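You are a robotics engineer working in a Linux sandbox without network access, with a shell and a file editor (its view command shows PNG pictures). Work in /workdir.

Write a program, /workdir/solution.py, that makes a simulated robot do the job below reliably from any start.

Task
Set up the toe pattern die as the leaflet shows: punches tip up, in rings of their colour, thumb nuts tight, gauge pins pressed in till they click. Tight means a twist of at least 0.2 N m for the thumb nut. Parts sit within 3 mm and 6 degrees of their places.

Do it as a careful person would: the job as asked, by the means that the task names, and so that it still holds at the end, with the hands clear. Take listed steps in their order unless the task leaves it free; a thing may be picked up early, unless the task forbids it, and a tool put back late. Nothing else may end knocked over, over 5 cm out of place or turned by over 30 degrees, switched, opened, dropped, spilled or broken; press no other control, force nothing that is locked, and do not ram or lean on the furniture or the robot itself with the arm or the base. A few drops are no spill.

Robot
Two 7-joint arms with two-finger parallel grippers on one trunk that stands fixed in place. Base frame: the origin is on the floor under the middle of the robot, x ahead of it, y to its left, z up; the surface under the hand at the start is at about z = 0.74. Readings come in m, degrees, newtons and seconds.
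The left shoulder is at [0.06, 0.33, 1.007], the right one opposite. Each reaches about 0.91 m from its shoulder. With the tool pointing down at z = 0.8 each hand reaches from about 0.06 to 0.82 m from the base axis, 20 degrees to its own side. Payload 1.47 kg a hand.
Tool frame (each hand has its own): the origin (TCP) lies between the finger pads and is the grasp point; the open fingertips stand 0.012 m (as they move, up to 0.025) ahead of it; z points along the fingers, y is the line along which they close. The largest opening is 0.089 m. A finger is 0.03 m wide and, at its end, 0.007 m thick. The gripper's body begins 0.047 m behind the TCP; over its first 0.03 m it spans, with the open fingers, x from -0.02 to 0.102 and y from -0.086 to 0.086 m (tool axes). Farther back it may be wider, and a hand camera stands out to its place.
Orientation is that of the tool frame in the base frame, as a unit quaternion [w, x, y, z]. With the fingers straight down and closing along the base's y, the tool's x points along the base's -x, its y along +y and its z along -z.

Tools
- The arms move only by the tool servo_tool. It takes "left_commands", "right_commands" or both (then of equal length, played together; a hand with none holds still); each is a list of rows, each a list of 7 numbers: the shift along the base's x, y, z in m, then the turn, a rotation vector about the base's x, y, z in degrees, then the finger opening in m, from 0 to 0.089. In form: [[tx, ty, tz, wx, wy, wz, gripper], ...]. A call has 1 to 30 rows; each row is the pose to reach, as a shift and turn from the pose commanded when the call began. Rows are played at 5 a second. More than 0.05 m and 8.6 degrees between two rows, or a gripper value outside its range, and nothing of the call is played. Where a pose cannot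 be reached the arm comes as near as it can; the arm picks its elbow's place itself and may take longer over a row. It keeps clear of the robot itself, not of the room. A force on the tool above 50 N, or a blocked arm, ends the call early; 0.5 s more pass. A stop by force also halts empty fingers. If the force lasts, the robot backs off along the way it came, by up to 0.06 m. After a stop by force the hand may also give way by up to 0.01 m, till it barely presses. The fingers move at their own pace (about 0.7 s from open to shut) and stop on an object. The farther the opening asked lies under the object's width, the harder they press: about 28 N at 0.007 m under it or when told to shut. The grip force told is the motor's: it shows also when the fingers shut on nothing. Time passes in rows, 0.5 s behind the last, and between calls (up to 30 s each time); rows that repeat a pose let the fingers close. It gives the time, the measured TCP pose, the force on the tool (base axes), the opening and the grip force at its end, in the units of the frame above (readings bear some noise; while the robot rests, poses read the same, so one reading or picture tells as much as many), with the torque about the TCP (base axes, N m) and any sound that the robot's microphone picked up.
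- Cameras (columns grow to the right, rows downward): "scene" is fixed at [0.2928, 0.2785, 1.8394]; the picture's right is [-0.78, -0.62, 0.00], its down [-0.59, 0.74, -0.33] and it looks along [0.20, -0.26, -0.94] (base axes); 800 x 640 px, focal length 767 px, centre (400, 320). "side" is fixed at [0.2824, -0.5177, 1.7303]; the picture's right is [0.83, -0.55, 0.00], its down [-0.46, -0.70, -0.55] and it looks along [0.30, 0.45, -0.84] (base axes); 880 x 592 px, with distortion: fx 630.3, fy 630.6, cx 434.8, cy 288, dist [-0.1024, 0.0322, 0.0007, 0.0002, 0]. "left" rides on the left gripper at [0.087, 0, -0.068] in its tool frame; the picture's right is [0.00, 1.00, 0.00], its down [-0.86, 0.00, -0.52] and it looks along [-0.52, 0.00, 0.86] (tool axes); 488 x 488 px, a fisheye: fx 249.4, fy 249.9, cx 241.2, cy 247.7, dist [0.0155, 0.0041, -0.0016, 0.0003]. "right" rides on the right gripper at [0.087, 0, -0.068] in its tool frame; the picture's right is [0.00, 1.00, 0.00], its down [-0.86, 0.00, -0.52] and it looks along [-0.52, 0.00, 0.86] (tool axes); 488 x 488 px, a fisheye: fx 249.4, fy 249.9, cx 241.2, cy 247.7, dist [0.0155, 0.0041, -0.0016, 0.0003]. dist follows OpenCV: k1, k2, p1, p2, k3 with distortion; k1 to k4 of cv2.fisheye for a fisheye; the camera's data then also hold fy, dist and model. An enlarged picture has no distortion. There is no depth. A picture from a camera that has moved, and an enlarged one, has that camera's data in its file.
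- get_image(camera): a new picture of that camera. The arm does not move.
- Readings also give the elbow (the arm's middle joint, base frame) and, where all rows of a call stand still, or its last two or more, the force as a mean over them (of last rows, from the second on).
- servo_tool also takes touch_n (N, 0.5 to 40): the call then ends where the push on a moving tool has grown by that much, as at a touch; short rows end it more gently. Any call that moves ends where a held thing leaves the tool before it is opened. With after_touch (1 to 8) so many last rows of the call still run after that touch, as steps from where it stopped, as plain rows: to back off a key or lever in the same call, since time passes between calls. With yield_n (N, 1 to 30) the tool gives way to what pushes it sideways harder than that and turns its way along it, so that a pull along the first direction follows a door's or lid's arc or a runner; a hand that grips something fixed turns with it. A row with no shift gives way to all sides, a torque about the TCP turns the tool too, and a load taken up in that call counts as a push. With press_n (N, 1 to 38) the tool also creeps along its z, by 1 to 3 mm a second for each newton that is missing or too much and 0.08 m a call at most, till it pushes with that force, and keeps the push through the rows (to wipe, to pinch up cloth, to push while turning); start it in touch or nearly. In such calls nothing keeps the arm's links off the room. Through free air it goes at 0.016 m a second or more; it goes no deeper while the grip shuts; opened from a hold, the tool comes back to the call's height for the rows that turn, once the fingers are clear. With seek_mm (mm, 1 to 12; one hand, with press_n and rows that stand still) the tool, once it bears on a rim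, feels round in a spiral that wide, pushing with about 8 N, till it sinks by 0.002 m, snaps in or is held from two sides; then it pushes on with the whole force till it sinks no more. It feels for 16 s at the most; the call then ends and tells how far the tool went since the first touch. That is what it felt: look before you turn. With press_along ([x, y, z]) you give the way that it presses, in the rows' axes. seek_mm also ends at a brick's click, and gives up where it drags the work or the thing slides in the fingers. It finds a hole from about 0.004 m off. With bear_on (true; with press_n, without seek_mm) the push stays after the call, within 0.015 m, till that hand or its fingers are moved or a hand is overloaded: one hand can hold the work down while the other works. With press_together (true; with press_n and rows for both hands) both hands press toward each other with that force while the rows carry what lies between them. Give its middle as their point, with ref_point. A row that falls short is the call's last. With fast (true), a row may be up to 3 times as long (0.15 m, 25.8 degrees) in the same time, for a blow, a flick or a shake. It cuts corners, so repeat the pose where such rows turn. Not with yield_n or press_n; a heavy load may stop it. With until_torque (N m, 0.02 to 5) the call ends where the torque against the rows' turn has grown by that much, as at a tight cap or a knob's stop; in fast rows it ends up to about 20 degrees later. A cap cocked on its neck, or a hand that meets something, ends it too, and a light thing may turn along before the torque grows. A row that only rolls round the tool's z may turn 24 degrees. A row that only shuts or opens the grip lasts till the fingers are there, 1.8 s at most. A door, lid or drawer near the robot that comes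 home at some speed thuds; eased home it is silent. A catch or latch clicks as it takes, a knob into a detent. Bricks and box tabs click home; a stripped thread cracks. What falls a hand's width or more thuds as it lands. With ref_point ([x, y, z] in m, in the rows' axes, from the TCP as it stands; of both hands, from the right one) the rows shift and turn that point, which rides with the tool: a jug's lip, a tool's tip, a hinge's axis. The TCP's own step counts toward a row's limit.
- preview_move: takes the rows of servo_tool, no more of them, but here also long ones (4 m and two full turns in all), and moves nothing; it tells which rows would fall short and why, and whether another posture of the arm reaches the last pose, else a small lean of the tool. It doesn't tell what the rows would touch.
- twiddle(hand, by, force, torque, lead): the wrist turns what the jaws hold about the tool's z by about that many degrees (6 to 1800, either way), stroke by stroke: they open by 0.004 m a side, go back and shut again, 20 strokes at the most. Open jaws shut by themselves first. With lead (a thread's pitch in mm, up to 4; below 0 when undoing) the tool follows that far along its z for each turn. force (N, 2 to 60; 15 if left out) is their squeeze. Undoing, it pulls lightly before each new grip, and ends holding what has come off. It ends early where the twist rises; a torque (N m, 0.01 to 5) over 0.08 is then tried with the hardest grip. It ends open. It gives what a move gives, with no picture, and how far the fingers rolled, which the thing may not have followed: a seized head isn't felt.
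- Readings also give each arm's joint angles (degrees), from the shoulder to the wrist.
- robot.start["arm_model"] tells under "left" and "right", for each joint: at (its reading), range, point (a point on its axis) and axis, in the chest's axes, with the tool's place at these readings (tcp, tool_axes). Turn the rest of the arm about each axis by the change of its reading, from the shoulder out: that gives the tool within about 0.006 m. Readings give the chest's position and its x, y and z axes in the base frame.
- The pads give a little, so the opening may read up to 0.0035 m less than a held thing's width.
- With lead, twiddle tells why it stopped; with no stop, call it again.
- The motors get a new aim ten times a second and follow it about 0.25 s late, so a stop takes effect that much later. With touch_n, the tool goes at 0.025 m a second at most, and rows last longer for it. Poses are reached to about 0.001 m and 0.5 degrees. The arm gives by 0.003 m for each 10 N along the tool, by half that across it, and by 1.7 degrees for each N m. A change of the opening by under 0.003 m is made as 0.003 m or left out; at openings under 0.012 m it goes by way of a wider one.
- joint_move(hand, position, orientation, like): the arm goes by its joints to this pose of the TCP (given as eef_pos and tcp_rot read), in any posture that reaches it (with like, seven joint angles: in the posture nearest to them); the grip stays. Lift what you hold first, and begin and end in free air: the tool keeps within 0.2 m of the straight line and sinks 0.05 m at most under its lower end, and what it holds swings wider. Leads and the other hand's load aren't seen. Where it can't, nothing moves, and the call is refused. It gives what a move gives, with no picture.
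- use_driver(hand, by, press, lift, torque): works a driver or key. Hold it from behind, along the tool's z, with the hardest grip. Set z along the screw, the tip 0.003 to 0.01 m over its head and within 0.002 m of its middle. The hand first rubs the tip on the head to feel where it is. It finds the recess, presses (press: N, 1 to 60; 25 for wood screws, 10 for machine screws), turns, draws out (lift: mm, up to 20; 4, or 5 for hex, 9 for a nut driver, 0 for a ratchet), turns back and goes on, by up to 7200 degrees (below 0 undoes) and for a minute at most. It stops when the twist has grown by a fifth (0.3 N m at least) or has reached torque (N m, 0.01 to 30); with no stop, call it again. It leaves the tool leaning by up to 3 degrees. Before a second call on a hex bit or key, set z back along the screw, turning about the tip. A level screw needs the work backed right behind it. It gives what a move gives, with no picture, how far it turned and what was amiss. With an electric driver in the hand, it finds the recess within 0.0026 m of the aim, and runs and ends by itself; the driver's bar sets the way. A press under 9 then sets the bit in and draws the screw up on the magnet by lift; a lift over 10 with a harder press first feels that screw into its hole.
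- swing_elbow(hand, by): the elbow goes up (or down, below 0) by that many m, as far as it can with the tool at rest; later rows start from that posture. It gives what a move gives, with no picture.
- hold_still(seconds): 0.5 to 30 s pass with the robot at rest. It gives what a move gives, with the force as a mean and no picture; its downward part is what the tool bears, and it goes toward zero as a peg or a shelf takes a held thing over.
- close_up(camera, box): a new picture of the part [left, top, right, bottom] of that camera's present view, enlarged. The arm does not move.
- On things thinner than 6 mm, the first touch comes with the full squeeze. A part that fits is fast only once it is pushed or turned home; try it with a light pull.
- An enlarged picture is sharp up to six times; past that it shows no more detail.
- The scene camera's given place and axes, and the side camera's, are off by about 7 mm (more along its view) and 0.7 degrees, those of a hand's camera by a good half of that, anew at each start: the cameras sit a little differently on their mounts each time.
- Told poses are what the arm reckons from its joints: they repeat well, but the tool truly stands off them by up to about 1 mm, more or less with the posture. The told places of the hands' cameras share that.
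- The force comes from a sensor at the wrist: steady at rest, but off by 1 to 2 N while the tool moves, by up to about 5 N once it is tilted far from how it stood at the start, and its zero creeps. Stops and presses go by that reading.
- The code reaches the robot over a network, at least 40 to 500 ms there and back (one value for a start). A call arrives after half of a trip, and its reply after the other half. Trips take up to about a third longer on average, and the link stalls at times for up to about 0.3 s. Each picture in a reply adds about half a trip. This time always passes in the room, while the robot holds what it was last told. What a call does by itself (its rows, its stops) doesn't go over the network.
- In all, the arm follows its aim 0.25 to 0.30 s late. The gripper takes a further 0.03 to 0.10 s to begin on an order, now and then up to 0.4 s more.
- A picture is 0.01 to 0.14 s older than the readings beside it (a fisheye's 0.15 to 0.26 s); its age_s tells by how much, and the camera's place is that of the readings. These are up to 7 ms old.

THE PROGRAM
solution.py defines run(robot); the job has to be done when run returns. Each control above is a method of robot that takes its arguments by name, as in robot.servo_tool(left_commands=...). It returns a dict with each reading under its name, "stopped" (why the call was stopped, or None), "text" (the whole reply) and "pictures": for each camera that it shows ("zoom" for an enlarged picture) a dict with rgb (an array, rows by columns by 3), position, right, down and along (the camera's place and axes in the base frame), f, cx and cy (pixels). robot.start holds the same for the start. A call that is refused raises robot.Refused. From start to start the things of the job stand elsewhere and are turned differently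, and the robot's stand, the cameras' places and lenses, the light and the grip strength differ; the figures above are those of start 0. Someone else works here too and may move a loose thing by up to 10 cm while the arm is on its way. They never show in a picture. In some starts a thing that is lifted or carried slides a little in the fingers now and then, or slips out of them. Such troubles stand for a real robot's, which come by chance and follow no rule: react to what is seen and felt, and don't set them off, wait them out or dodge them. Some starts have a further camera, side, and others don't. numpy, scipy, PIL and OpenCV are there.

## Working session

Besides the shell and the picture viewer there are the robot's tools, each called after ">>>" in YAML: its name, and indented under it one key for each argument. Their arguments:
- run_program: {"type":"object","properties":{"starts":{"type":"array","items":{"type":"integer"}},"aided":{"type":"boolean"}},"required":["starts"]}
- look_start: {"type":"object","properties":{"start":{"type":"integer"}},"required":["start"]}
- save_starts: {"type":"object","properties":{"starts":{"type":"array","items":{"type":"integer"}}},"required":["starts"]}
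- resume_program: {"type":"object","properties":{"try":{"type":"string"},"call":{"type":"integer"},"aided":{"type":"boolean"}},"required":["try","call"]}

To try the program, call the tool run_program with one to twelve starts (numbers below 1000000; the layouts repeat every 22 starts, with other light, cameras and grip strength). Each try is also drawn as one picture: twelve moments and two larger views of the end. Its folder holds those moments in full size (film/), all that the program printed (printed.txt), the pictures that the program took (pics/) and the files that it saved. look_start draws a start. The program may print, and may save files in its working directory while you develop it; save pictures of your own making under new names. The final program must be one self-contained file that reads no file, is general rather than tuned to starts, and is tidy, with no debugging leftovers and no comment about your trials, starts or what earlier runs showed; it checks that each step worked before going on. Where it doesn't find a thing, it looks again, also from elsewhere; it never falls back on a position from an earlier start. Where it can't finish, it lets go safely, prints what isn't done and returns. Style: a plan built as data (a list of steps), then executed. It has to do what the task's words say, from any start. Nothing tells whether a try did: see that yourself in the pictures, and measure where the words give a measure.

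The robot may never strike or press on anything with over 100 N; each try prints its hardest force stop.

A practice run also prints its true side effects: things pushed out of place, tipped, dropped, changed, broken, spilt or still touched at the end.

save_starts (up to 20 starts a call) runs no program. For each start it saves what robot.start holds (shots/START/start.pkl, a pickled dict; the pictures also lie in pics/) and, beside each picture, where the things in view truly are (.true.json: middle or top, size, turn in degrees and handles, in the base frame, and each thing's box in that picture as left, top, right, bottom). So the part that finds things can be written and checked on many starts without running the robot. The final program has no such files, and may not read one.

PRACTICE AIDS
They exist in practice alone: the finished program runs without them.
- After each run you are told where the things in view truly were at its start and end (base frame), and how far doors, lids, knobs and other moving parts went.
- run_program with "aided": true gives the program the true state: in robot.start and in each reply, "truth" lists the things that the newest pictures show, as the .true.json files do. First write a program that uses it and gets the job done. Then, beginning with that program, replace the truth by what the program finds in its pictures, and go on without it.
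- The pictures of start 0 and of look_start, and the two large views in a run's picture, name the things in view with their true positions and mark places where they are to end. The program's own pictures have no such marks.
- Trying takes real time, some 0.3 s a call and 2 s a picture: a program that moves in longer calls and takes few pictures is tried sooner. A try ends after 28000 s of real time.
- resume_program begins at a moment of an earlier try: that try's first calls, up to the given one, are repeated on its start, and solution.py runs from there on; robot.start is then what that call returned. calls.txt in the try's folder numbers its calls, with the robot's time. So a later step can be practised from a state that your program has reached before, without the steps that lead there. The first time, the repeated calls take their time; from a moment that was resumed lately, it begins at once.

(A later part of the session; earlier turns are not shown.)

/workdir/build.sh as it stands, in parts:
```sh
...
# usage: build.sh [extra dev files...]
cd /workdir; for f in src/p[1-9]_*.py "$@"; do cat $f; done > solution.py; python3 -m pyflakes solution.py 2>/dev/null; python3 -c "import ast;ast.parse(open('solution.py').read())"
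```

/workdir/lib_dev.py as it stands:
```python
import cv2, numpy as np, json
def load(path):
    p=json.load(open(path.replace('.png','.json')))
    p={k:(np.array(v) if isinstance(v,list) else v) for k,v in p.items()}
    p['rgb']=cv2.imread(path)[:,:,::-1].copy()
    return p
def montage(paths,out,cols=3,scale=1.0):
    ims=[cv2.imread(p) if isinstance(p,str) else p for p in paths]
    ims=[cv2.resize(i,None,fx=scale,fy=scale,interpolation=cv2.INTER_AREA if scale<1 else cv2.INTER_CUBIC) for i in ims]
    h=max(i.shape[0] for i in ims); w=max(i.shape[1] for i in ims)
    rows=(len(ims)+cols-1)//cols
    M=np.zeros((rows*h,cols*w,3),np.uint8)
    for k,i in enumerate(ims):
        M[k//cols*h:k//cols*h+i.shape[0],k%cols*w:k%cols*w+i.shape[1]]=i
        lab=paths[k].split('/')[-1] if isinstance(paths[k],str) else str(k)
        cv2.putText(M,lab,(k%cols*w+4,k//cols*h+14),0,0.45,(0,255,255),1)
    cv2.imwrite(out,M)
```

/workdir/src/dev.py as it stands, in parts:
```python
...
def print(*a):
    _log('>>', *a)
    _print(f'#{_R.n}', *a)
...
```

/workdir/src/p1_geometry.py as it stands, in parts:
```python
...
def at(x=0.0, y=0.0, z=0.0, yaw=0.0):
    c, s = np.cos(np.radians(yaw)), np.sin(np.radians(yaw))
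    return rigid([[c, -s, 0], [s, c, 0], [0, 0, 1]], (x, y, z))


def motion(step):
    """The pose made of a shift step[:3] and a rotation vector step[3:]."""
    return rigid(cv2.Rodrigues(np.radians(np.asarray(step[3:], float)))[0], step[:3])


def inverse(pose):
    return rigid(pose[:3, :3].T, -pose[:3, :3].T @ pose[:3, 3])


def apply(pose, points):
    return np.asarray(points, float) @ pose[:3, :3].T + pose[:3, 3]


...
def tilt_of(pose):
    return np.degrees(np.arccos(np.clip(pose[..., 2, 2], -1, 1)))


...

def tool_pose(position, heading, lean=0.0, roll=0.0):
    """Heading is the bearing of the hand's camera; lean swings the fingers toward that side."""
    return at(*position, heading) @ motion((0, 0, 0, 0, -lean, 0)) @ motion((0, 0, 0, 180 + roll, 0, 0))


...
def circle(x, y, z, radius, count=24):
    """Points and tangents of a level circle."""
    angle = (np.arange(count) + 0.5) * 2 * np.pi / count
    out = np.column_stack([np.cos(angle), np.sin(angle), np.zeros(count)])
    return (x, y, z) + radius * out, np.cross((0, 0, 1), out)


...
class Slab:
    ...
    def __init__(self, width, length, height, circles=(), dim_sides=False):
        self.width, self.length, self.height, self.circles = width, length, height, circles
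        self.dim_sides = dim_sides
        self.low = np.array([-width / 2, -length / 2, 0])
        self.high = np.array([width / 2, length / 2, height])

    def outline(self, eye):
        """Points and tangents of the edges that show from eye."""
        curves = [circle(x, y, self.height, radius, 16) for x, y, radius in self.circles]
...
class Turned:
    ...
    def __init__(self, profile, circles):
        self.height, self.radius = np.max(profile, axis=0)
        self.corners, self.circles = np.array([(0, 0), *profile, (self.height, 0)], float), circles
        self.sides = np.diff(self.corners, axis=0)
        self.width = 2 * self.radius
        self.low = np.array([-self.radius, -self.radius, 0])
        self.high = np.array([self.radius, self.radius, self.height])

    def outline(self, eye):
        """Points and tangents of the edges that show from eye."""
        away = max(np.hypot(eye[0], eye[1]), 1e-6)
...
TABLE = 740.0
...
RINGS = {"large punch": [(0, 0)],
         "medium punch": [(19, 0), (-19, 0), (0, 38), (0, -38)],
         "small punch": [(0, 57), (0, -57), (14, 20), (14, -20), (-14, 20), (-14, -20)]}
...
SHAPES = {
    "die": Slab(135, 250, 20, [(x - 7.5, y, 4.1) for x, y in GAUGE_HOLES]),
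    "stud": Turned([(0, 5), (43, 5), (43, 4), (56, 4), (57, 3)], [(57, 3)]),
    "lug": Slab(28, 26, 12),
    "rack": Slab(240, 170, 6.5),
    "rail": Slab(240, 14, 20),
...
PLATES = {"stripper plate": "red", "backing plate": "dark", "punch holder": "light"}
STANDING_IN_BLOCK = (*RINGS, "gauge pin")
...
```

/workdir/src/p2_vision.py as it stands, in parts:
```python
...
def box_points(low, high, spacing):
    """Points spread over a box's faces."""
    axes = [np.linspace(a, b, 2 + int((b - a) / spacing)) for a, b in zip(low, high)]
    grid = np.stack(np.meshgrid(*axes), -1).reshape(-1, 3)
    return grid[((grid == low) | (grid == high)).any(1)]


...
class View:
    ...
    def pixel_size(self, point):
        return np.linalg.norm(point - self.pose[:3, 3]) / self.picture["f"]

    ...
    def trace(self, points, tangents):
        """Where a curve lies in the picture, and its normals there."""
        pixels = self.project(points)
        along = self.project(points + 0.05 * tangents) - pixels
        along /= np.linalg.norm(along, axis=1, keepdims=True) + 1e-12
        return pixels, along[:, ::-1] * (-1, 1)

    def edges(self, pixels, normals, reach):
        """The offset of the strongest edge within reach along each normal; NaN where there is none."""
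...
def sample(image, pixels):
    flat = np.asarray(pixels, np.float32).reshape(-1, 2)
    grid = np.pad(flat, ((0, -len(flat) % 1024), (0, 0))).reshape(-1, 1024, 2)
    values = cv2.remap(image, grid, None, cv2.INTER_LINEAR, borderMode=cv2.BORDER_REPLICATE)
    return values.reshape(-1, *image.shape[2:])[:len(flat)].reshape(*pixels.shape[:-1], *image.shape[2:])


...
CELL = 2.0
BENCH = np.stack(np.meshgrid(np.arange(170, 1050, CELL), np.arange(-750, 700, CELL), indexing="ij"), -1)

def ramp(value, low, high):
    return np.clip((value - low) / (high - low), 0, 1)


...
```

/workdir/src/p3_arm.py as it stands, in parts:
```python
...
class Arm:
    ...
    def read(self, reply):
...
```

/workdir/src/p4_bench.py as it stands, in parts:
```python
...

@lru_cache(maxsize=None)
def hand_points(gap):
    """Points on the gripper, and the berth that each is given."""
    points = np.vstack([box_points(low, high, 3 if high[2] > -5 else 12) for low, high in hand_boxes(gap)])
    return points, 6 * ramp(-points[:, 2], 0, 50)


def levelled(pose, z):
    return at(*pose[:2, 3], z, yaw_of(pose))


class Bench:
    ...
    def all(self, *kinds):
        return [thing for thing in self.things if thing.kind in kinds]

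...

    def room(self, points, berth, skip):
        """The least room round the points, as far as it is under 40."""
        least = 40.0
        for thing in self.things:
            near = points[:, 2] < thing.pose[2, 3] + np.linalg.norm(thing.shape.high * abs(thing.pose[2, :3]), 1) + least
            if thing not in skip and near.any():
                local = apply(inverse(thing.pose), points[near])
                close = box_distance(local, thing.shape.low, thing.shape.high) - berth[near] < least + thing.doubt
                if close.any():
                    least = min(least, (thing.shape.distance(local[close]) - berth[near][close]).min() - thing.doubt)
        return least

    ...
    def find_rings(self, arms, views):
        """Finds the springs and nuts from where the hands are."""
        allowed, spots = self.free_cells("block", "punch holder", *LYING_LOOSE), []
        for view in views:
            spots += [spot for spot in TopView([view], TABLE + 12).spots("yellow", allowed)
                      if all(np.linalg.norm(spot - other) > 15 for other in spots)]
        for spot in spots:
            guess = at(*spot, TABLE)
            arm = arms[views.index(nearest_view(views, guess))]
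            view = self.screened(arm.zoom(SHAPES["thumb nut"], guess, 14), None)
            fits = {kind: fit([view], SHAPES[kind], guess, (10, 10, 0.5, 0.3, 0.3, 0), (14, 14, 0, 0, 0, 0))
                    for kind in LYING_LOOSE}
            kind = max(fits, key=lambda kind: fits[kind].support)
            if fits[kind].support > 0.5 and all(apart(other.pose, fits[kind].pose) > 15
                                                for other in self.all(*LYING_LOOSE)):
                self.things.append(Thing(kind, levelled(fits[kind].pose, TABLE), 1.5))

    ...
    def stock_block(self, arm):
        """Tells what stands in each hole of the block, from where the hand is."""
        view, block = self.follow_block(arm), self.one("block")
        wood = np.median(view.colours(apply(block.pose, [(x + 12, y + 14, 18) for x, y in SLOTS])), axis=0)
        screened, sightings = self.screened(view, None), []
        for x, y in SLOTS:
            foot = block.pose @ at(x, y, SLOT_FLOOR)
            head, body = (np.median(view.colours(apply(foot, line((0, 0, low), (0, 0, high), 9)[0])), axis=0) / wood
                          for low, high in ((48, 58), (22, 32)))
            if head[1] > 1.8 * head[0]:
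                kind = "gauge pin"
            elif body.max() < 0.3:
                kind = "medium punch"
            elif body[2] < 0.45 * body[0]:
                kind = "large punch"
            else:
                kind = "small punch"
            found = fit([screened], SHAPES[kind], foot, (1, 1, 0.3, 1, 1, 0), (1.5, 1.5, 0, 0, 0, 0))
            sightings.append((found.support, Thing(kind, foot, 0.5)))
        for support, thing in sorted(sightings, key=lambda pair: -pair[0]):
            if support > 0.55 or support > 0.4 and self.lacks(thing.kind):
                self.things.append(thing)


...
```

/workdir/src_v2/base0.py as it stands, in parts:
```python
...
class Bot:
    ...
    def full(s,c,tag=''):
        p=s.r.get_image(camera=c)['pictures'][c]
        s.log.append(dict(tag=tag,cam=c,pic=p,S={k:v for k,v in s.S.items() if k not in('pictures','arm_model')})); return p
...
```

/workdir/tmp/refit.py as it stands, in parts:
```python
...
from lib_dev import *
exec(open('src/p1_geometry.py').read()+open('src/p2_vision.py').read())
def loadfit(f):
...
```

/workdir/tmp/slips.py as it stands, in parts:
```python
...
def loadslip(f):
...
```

View /workdir/tmp/a.png

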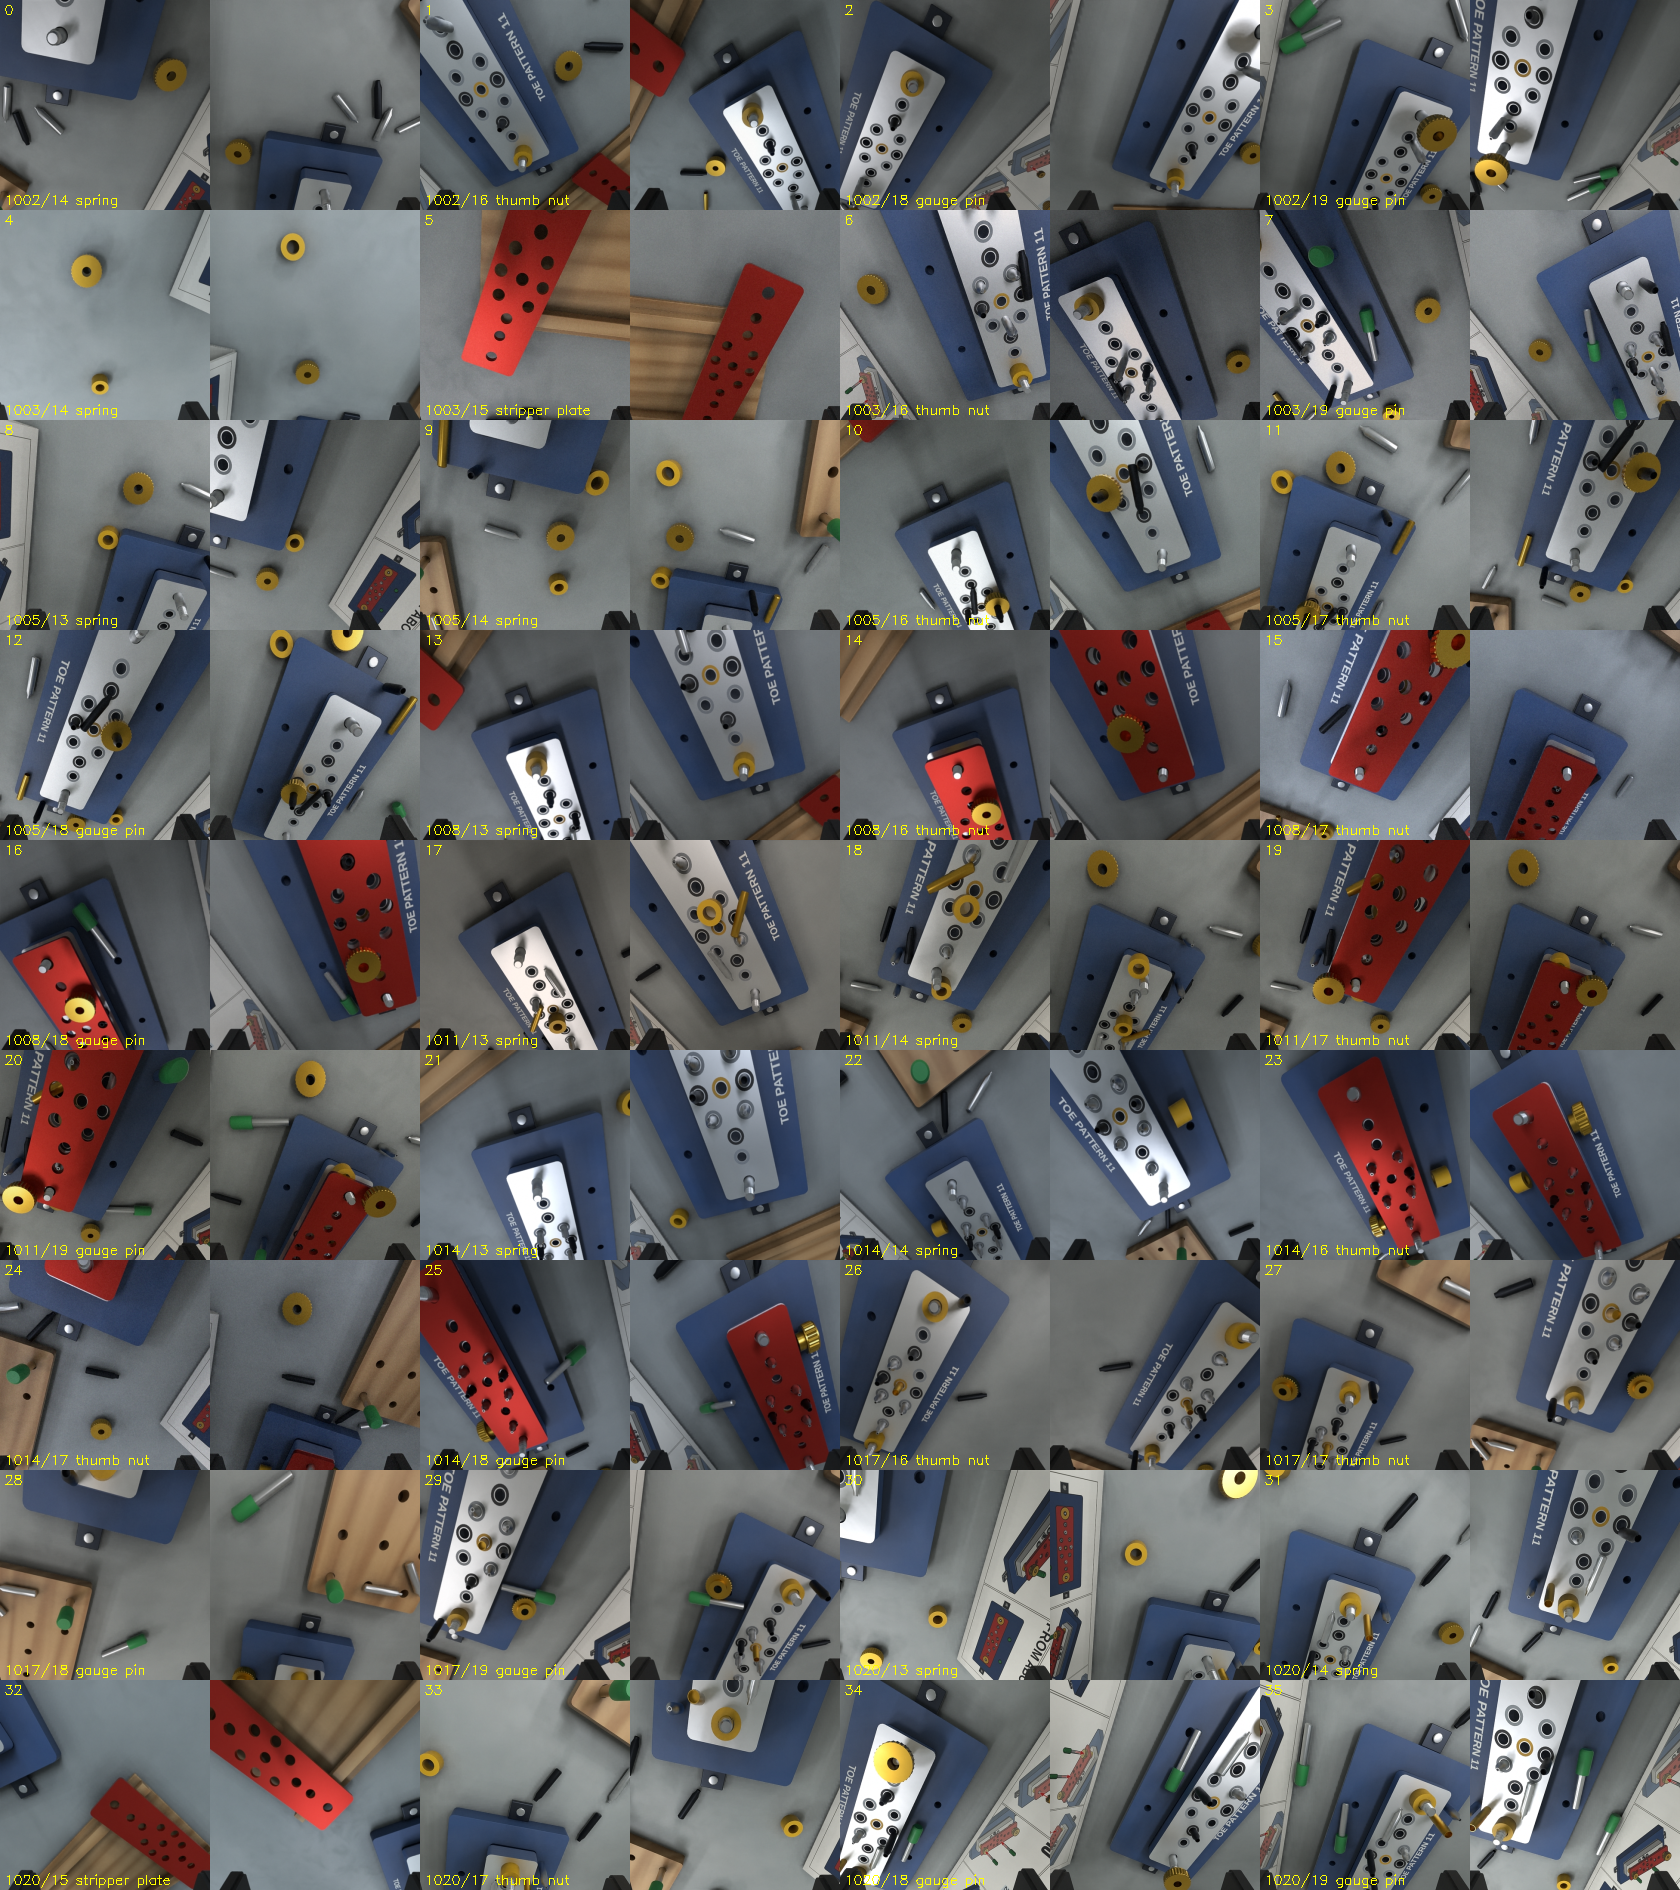

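```bash
cd /workdir && cat > src/p4c_search.py <<'EOF'


# ---------------------------------------------------------------- finding a part that fell

SEARCH = 76


def attitudes(kind):
    """The ways in which a part may come to rest: a yaw, a stance, and the tilts that uneven ground may add."""
    def both_ways(*angles):
        return (0, *angles, *np.negative(angles))

    if kind in PLATES:
        return [(yaw, UPRIGHT, list(product(both_ways(3, 6, 9, 12, 16, 22), both_ways(8, 16, 24)))) for yaw in range(0, 180, 3)]
    flat = [(0, 0)]
    tilts = list(product([0], both_ways(4, 10, 17, 25, 33))) if kind in STANDING_IN_BLOCK else flat
    return ([(0, UPRIGHT, flat)] + [(0, FLIPPED, flat)] * (kind == "thumb nut")
            + [(yaw, LYING, tilts) for yaw in range(0, 360, 10)])


def resting_poses(shape, yaw, stance, tilts, places, relief):
    """For each place (x, y), the pose with the shape's middle there and as low as the relief lets it sink."""
    turns = np.array([at(yaw=yaw) @ motion((0, 0, 0, *tilt, 0)) @ stance @ at(z=-shape.height / 2) for tilt in tilts])
    bearings = np.array([apply(turn, shape.bearings) for turn in turns], np.float32)
    ground = relief[cell_of(places[:, None] + bearings[0, :, :2])]
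    heights = np.array([(ground - points[:, 2]).max(1) for points in bearings])
    lowest = (heights.T + 0.02 * abs(np.array(tilts)).sum(1)).argmin(1)
    poses = turns[lowest]
    poses[:, :3, 3] += np.column_stack([places, heights[lowest, np.arange(len(places))]])
    return poses


def edge_field(view, blur):
    """The picture's structure tensor: with it, how strong an edge is in any direction."""
    smooth = cv2.GaussianBlur(np.sqrt(view.rgb + 8), None, 0.8)
    du, dv = (cv2.Sobel(smooth, -1, *axis) / 8 for axis in ((1, 0), (0, 1)))
    field = np.dstack([(a * b).sum(-1) for a, b in ((du, du), (du, dv), (dv, dv))])
    field /= field[..., :1] + field[..., 2:] + FAINT
    field[[0, -1]] = field[:, [0, -1]] = 0
    return cv2.GaussianBlur(field, None, blur) * np.pad(np.ones(view.size[::-1] - 2, np.float32), 1)[..., None]


def edge_scores(view, field, shape, poses):
    """How well the outline at each of some poses, which are much alike, lies along edges."""
    middle = poses[len(poses) // 2]
    points, tangents = shape.outline(apply(inverse(middle), view.pose[:3, 3]))
    points, tangents = (a[::1 + len(a) // 70] for a in (points, tangents))
    u, v = view.trace(apply(middle, points), tangents @ middle[:3, :3].T)[1].T
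    local = (inverse(view.pose) @ poses).astype(np.float32)
    pixels = view.pixels(points.astype(np.float32) @ local[:, :3, :3].transpose(0, 2, 1) + local[:, None, :3, 3])
    return (sample(field, pixels) * np.column_stack([u * u - v * v, 4 * u * v, v * v - u * u])).sum(-1).mean(1)

FAINT = 0.01


def likely_poses(kind, views, place, relief):
    """Poses near the place at which a part of that kind might rest, going by the edges in the views, the best first."""
    shape, spacing = SHAPES[kind], 4 if kind in PLATES else 2
    offsets = np.stack(np.mgrid[-SEARCH:SEARCH + 1:spacing, -SEARCH:SEARCH + 1:spacing], -1)
    fields = [edge_field(view, 0.4 * spacing / view.pixel_size(np.r_[place, TABLE])) for view in views]
    relief, rated = cv2.dilate(relief, np.ones((5, 5) if kind in PLATES else (1, 1))), []
    for yaw, stance, tilts in attitudes(kind):
        poses = resting_poses(shape, yaw, stance, tilts, place + offsets.reshape(-1, 2), relief).reshape(*offsets.shape[:2], 4, 4)
        patch, score = 13 if len(tilts) == 1 and stance is not LYING else 39, 0
        for view, field in zip(views, fields):
            scores = np.zeros(offsets.shape[:2], np.float32)
            for row, column in product(range(0, len(scores), patch), repeat=2):
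                part = np.s_[row:row + patch, column:column + patch]
                scores[part].flat = edge_scores(view, field, shape, poses[part].reshape(-1, 4, 4))
            score = score + scores + cv2.dilate(scores, np.ones((3, 3)))
        peaks = score == cv2.dilate(score, np.ones((7, 7)))
        rated += [(score[peaks][k], poses[peaks][k]) for k in np.argsort(-score[peaks])[:8]]
    return sorted(rated, key=lambda pair: -pair[0])
EOF
python3 - <<'EOF'
def sub(path, old, new):
    s=open(path).read(); assert s.count(old)==1, (path, old); open(path,'w').write(s.replace(old,new))
g='src/p1_geometry.py'
sub(g,'''def tool_pose(''','''UPRIGHT, LYING, FLIPPED = (motion((0, 0, 0, 0, tilt, 0)) for tilt in (0, 90, 180))


def tool_pose(''')
sub(g,'''        self.high = np.array([width / 2, length / 2, height])
''','''        self.high = np.array([width / 2, length / 2, height])
        self.bearings = np.array(list(product(np.linspace(5 - width / 2, width / 2 - 5, 5),
                                              np.linspace(5 - length / 2, length / 2 - 5, 17), [0])))
''')
sub(g,'''        self.high = np.array([self.radius, self.radius, self.height])
''','''        self.high = np.array([self.radius, self.radius, self.height])
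        along = np.linspace(2, self.height - 2, 12)
        self.bearings = np.array([(0, 0, 0), (0, 0, self.height), *zip(np.interp(along, *self.corners.T), 0 * along, along)])
''')
sub('src/p2_vision.py','''def ramp(value''','''def cell_of(points):
    """The rows and columns of the bench's cells under the points."""
    cells = np.clip(np.round((points[..., :2] - BENCH[0, 0]) / CELL), 0, np.array(BENCH.shape[:2]) - 1).astype(int)
    return cells[..., 0], cells[..., 1]


def ramp(value''')
b='src/p4_bench.py'
sub(b,'''def levelled(''','''@lru_cache(maxsize=None)
def surface_points(kind):
    shape = SHAPES[kind]
    if isinstance(shape, Slab):
        return box_points(shape.low, shape.high, 1.4)
    return np.vstack([circle(0, 0, z, radius, 64)[0] for start, end in zip(shape.corners, shape.corners[1:])
                      for z, radius in np.linspace(start, end, 2 + int(np.linalg.norm(end - start)))])


def levelled(''')
sub(b,'''    def room(self, points''','''    def relief(self):
        """The height of the bench, with all on it but the leaflet, in each cell."""
        heights = np.full(BENCH.shape[:2], TABLE, np.float32)
        for thing in self.things:
            if thing.kind != "leaflet":
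                points = apply(thing.pose, surface_points(thing.kind))
                np.maximum.at(heights, cell_of(points), points[:, 2])
        return heights

    def room(self, points''')
EOF
sed -i 's#src/p\[1-9\]_\*.py#src/p[1-9]*_*.py#' build.sh; ls src/p[1-9]*_*.py | tr '\n' ' '; LC_ALL=C; mv src/p4c_search.py src/p4_search.py; sed -i 's#src/p\[1-9\]\*_\*.py#src/p[1-9]_*.py#' build.sh
cat > tmp/s1.py <<'EOF'
exec(open('/workdir/tmp/slips.py').read())
import time
fs=sorted(glob.glob('runs/024*/slip*.pkl'))[int(sys.argv[1])::int(sys.argv[2])]
for f in fs:
    d=loadslip(f)
    if d['kind'] not in RINGS: continue
    st=[s for s in d['strays'] if (abs(s[0][:2]-d['place'])<SEARCH).all()]
    if not st: continue
    t=time.time(); L=likely_poses(d['kind'],d['views'],d['place'],d['bench'].relief()); t=time.time()-t
    C=np.array([apply(p,(0,0,20)) for s,p in L]); T=np.array([tilt_of(p) for s,p in L])
    out=[]
    for c,tilt,yaw in st:
        ok=np.where((np.linalg.norm(C-c,axis=1)<4.5)&(abs(T-tilt)<12))[0]
        out.append(f"z{c[2]:.0f} "+(f"rank {ok[0]} {L[ok[0]][0]:.2f}" if len(ok) else 'NONE'))
    print(f[14:18],f[-6:-4],d['kind'][:5],f'top {L[0][0]:.2f} {t:.1f}s',out,flush=True)
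EOF
export OMP_NUM_THREADS=1; (python3 tmp/s1.py 0 2 > tmp/o1.txt &  python3 tmp/s1.py 1 2 > tmp/o2.txt; wait); cat tmp/o1.txt tmp/o2.txt | sort
```

```text
src/p1_geometry.py src/p2_vision.py src/p3_arm.py src/p4_bench.py src/p4c_search.py src/p5_planner.py src/p6_job.py src/p7_main.py 1002 03 mediu top 2.12 3.1s ['z762 rank 0 2.12']
1002 07 small top 1.55 3.2s ['z778 rank 34 0.94']
1002 08 small top 1.61 3.0s ['z778 rank 127 0.76']
1002 09 small top 2.49 3.0s ['z744 rank 5 1.87']
1002 10 small top 1.43 3.1s ['z802 rank 9 1.21']
1002 11 small top 1.62 3.2s ['z802 rank 57 0.89']
1002 12 small top 1.43 3.1s ['z802 rank 56 0.88']
1003 04 mediu top 1.82 3.0s ['z786 rank 0 1.82']
1003 06 mediu top 2.31 3.1s ['z786 rank 0 2.31', 'z802 rank 2 1.81']
1003 08 small top 2.03 3.1s ['z802 rank 27 1.14']
1003 09 small top 2.79 3.1s ['z778 rank 17 1.30']
1005 02 large top 2.66 2.9s ['z764 rank 0 2.66']
1005 03 mediu top 2.10 3.2s ['z802 rank 0 2.10']
1005 04 mediu top 1.61 3.0s ['z802 rank 0 1.61', 'z784 NONE']
1005 05 mediu top 1.96 2.9s ['z802 rank 0 1.96', 'z784 NONE', 'z786 rank 1 1.77']
1005 06 mediu top 2.74 3.1s ['z802 rank 2 2.05', 'z784 NONE', 'z780 rank 3 1.98']
1005 07 small top 1.83 2.8s ['z744 rank 0 1.83']
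1005 08 small top 2.35 3.1s ['z744 rank 4 1.61']
1005 09 small top 1.59 2.8s ['z778 rank 0 1.59']
1005 11 small top 2.41 2.8s ['z744 rank 6 1.66', 'z744 rank 2 1.92', 'z778 rank 172 0.72']
1005 12 small top 1.92 2.9s ['z744 rank 71 0.99', 'z778 rank 19 1.35', 'z744 rank 2 1.80', 'z778 rank 77 0.98', 'z762 rank 0 1.92']
1008 02 large top 1.89 2.7s ['z778 rank 0 1.89']
1008 04 mediu top 2.01 2.8s ['z764 rank 1 1.85']
1008 07 small top 2.27 2.8s ['z744 rank 2 1.95']
1008 09 small top 1.25 2.8s ['z765 NONE']
1008 10 small top 2.06 2.9s ['z786 rank 34 1.25']
1011 02 large top 1.96 2.7s ['z786 rank 0 1.96']
1011 03 mediu top 2.27 2.9s ['z802 rank 2 1.99']
1011 04 mediu top 2.35 2.7s ['z744 rank 0 2.35', 'z802 rank 11 1.59']
1011 05 mediu top 2.31 2.9s ['z802 rank 10 1.47']
1011 06 mediu top 2.05 2.9s ['z744 rank 9 1.45', 'z764 rank 3 1.79', 'z802 rank 6 1.65']
1011 07 small top 2.30 2.9s ['z744 rank 4 2.20']
1011 09 small top 2.44 2.9s ['z786 rank 2 1.77']
1011 10 small top 1.95 3.0s ['z760 rank 136 0.83']
1011 12 small top 2.02 2.8s ['z786 rank 14 1.39', 'z780 rank 146 0.86']
1014 02 large top 1.25 3.0s ['z765 NONE']
1014 06 mediu top 1.73 3.0s ['z744 rank 0 1.73']
1014 07 small top 1.49 3.0s ['z744 rank 0 1.49']
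1017 04 mediu top 2.46 3.1s ['z744 rank 0 2.46']
1017 05 mediu top 2.21 3.1s ['z802 rank 0 2.21']
1017 08 small top 2.06 3.0s ['z762 rank 0 2.06']
1017 12 small top 2.18 3.2s ['z762 rank 0 2.18', 'z762 rank 1 2.17']
1020 02 large top 2.32 3.1s ['z802 rank 0 2.32']
1020 03 mediu top 2.02 2.9s ['z802 rank 7 1.41']
1020 04 mediu top 2.42 3.1s ['z744 rank 0 2.42']
1020 06 mediu top 2.19 3.1s ['z744 rank 0 2.19', 'z744 rank 1 2.16']
1020 07 small top 2.35 2.9s ['z744 rank 6 1.60']
1020 08 small top 1.52 3.2s ['z744 rank 0 1.52']
1020 09 small top 2.60 3.1s ['z744 rank 10 1.53', 'z762 rank 1 1.93']
1020 10 small top 1.71 3.1s ['z786 rank 0 1.71']
1020 11 small top 1.99 3.0s ['z780 rank 225 0.73', 'z786 rank 0 1.99']
```

```bash
cd /workdir && cat > tmp/s2.py <<'EOF'
exec(open('/workdir/tmp/slips.py').read())
import time
_att=attitudes
def attitudes(kind): return _att(kind)[:1]
def likely2(kind, views, place, relief, spacing, blur, dil, patch):
    shape = SHAPES[kind]
    offsets = np.stack(np.mgrid[-SEARCH:SEARCH + 1:spacing, -SEARCH:SEARCH + 1:spacing], -1)
    fields = [edge_field(view, blur / view.pixel_size(np.r_[place, TABLE])) for view in views]
    poses = resting_poses(shape, 0, UPRIGHT, [(0,0)], place + offsets.reshape(-1, 2), relief).reshape(*offsets.shape[:2], 4, 4)
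    score=0
    for view, field in zip(views, fields):
        scores = np.zeros(offsets.shape[:2], np.float32)
        for row, column in product(range(0, len(scores), patch), repeat=2):
            part = np.s_[row:row + patch, column:column + patch]
            scores[part].flat = edge_scores(view, field, shape, poses[part].reshape(-1, 4, 4))
        score = score + scores*0.2 + cv2.dilate(scores, np.ones((dil, dil)))*1.8
    peaks = score == cv2.dilate(score, np.ones((int(12/spacing)+1,)*2))
    return [(score[peaks][k], poses[peaks][k]) for k in np.argsort(-score[peaks])[:60]]
for f in sorted(glob.glob('runs/024*/slip*.pkl')):
    d=loadslip(f)
    if d['kind'] not in RINGS: continue
    st=[s for s in d['strays'] if (abs(s[0][:2]-d['place'])<SEARCH).all() and s[1]==0 and s[0][2] not in (765,784)]
    if not st or d['kind']!='small punch': continue
    rel=d['bench'].relief(); row=[]
    for FAINT,spacing,blur,dil,patch in ((0.01,2,0.8,3,13),(0.01,1,0.4,3,17),(0.01,1,0.25,3,17),(0.003,1,0.25,3,17),(0.03,1,0.25,3,17),(0.01,1,0.25,5,17)):
        L=likely2(d['kind'],d['views'],d['place'],rel,spacing,blur,dil,patch)
        C=np.array([apply(p,(0,0,20)) for s,p in L]); out=[]
        for c,tilt,yaw in st:
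            ok=np.where((np.linalg.norm(C-c,axis=1)<4.5))[0]
            out.append(f"{ok[0]:2d} {L[ok[0]][0]:.2f}/{L[0 if ok[0] else 1][0]:.2f}" if len(ok) else 'NONE        ')
        row.append(out)
    for k,s in enumerate(st): print(f[14:18],f[-6:-4],f'z{s[0][2]:.0f}',' | '.join(o[k] for o in row),flush=True)
EOF
export OMP_NUM_THREADS=1; python3 tmp/s2.py
```

```text
1002 07 z778  0 1.11/0.72 |  0 2.08/0.82 |  0 2.27/0.90 |  0 2.32/0.99 |  0 2.16/0.84 |  0 2.27/0.97
1002 08 z778  0 0.87/0.86 |  0 2.18/1.16 |  0 2.42/1.36 |  0 2.49/1.42 |  0 2.28/1.24 |  0 2.42/1.48
1002 10 z802  0 1.21/0.93 |  0 1.83/1.04 |  0 2.03/1.14 |  0 2.08/1.23 |  0 1.96/1.05 |  0 2.03/1.41
1002 11 z802  2 0.89/1.00 |  0 1.72/1.34 |  0 1.94/1.43 |  0 1.96/1.55 |  0 1.88/1.30 |  0 1.94/1.47
1002 12 z802  0 0.90/0.82 |  0 1.46/1.22 |  0 1.59/1.33 |  0 1.62/1.37 |  0 1.54/1.27 |  0 1.59/1.40
1003 08 z802  1 1.15/2.03 |  1 2.17/2.47 |  1 2.44/2.63 |  1 2.46/2.64 |  1 2.40/2.59 |  1 2.44/2.63
1003 09 z778  1 1.30/2.00 |  1 1.96/2.60 |  1 2.15/2.76 |  1 2.18/2.79 |  1 2.08/2.71 |  1 2.15/2.76
1005 09 z778  0 1.59/0.82 |  0 2.25/1.21 |  0 2.46/1.29 |  0 2.51/1.36 |  0 2.35/1.16 |  0 2.46/1.29
1005 11 z778  3 0.87/1.52 |  0 2.26/2.17 |  0 2.51/2.32 |  0 2.55/2.35 |  0 2.43/2.25 |  0 2.51/2.32
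1005 12 z778  0 1.35/1.07 |  1 1.89/2.09 |  1 2.07/2.37 |  1 2.11/2.45 |  1 1.98/2.23 |  1 2.07/2.37
1005 12 z778  2 0.98/1.35 |  0 2.09/1.89 |  0 2.37/2.07 |  0 2.45/2.11 |  0 2.23/1.98 |  0 2.37/2.07
1011 10 z760  2 0.86/1.19 |  1 1.93/2.36 |  1 2.20/2.53 |  1 2.23/2.58 |  1 2.12/2.44 |  1 2.20/2.53
1011 12 z780  2 0.91/1.18 |  1 1.68/2.32 |  1 1.92/2.48 |  1 1.95/2.51 |  1 1.85/2.42 |  1 1.92/2.48
1020 11 z780  4 0.80/1.51 |  1 2.21/2.22 |  0 2.40/2.40 |  1 2.44/2.46 |  0 2.32/2.29 |  0 2.40/2.40
```

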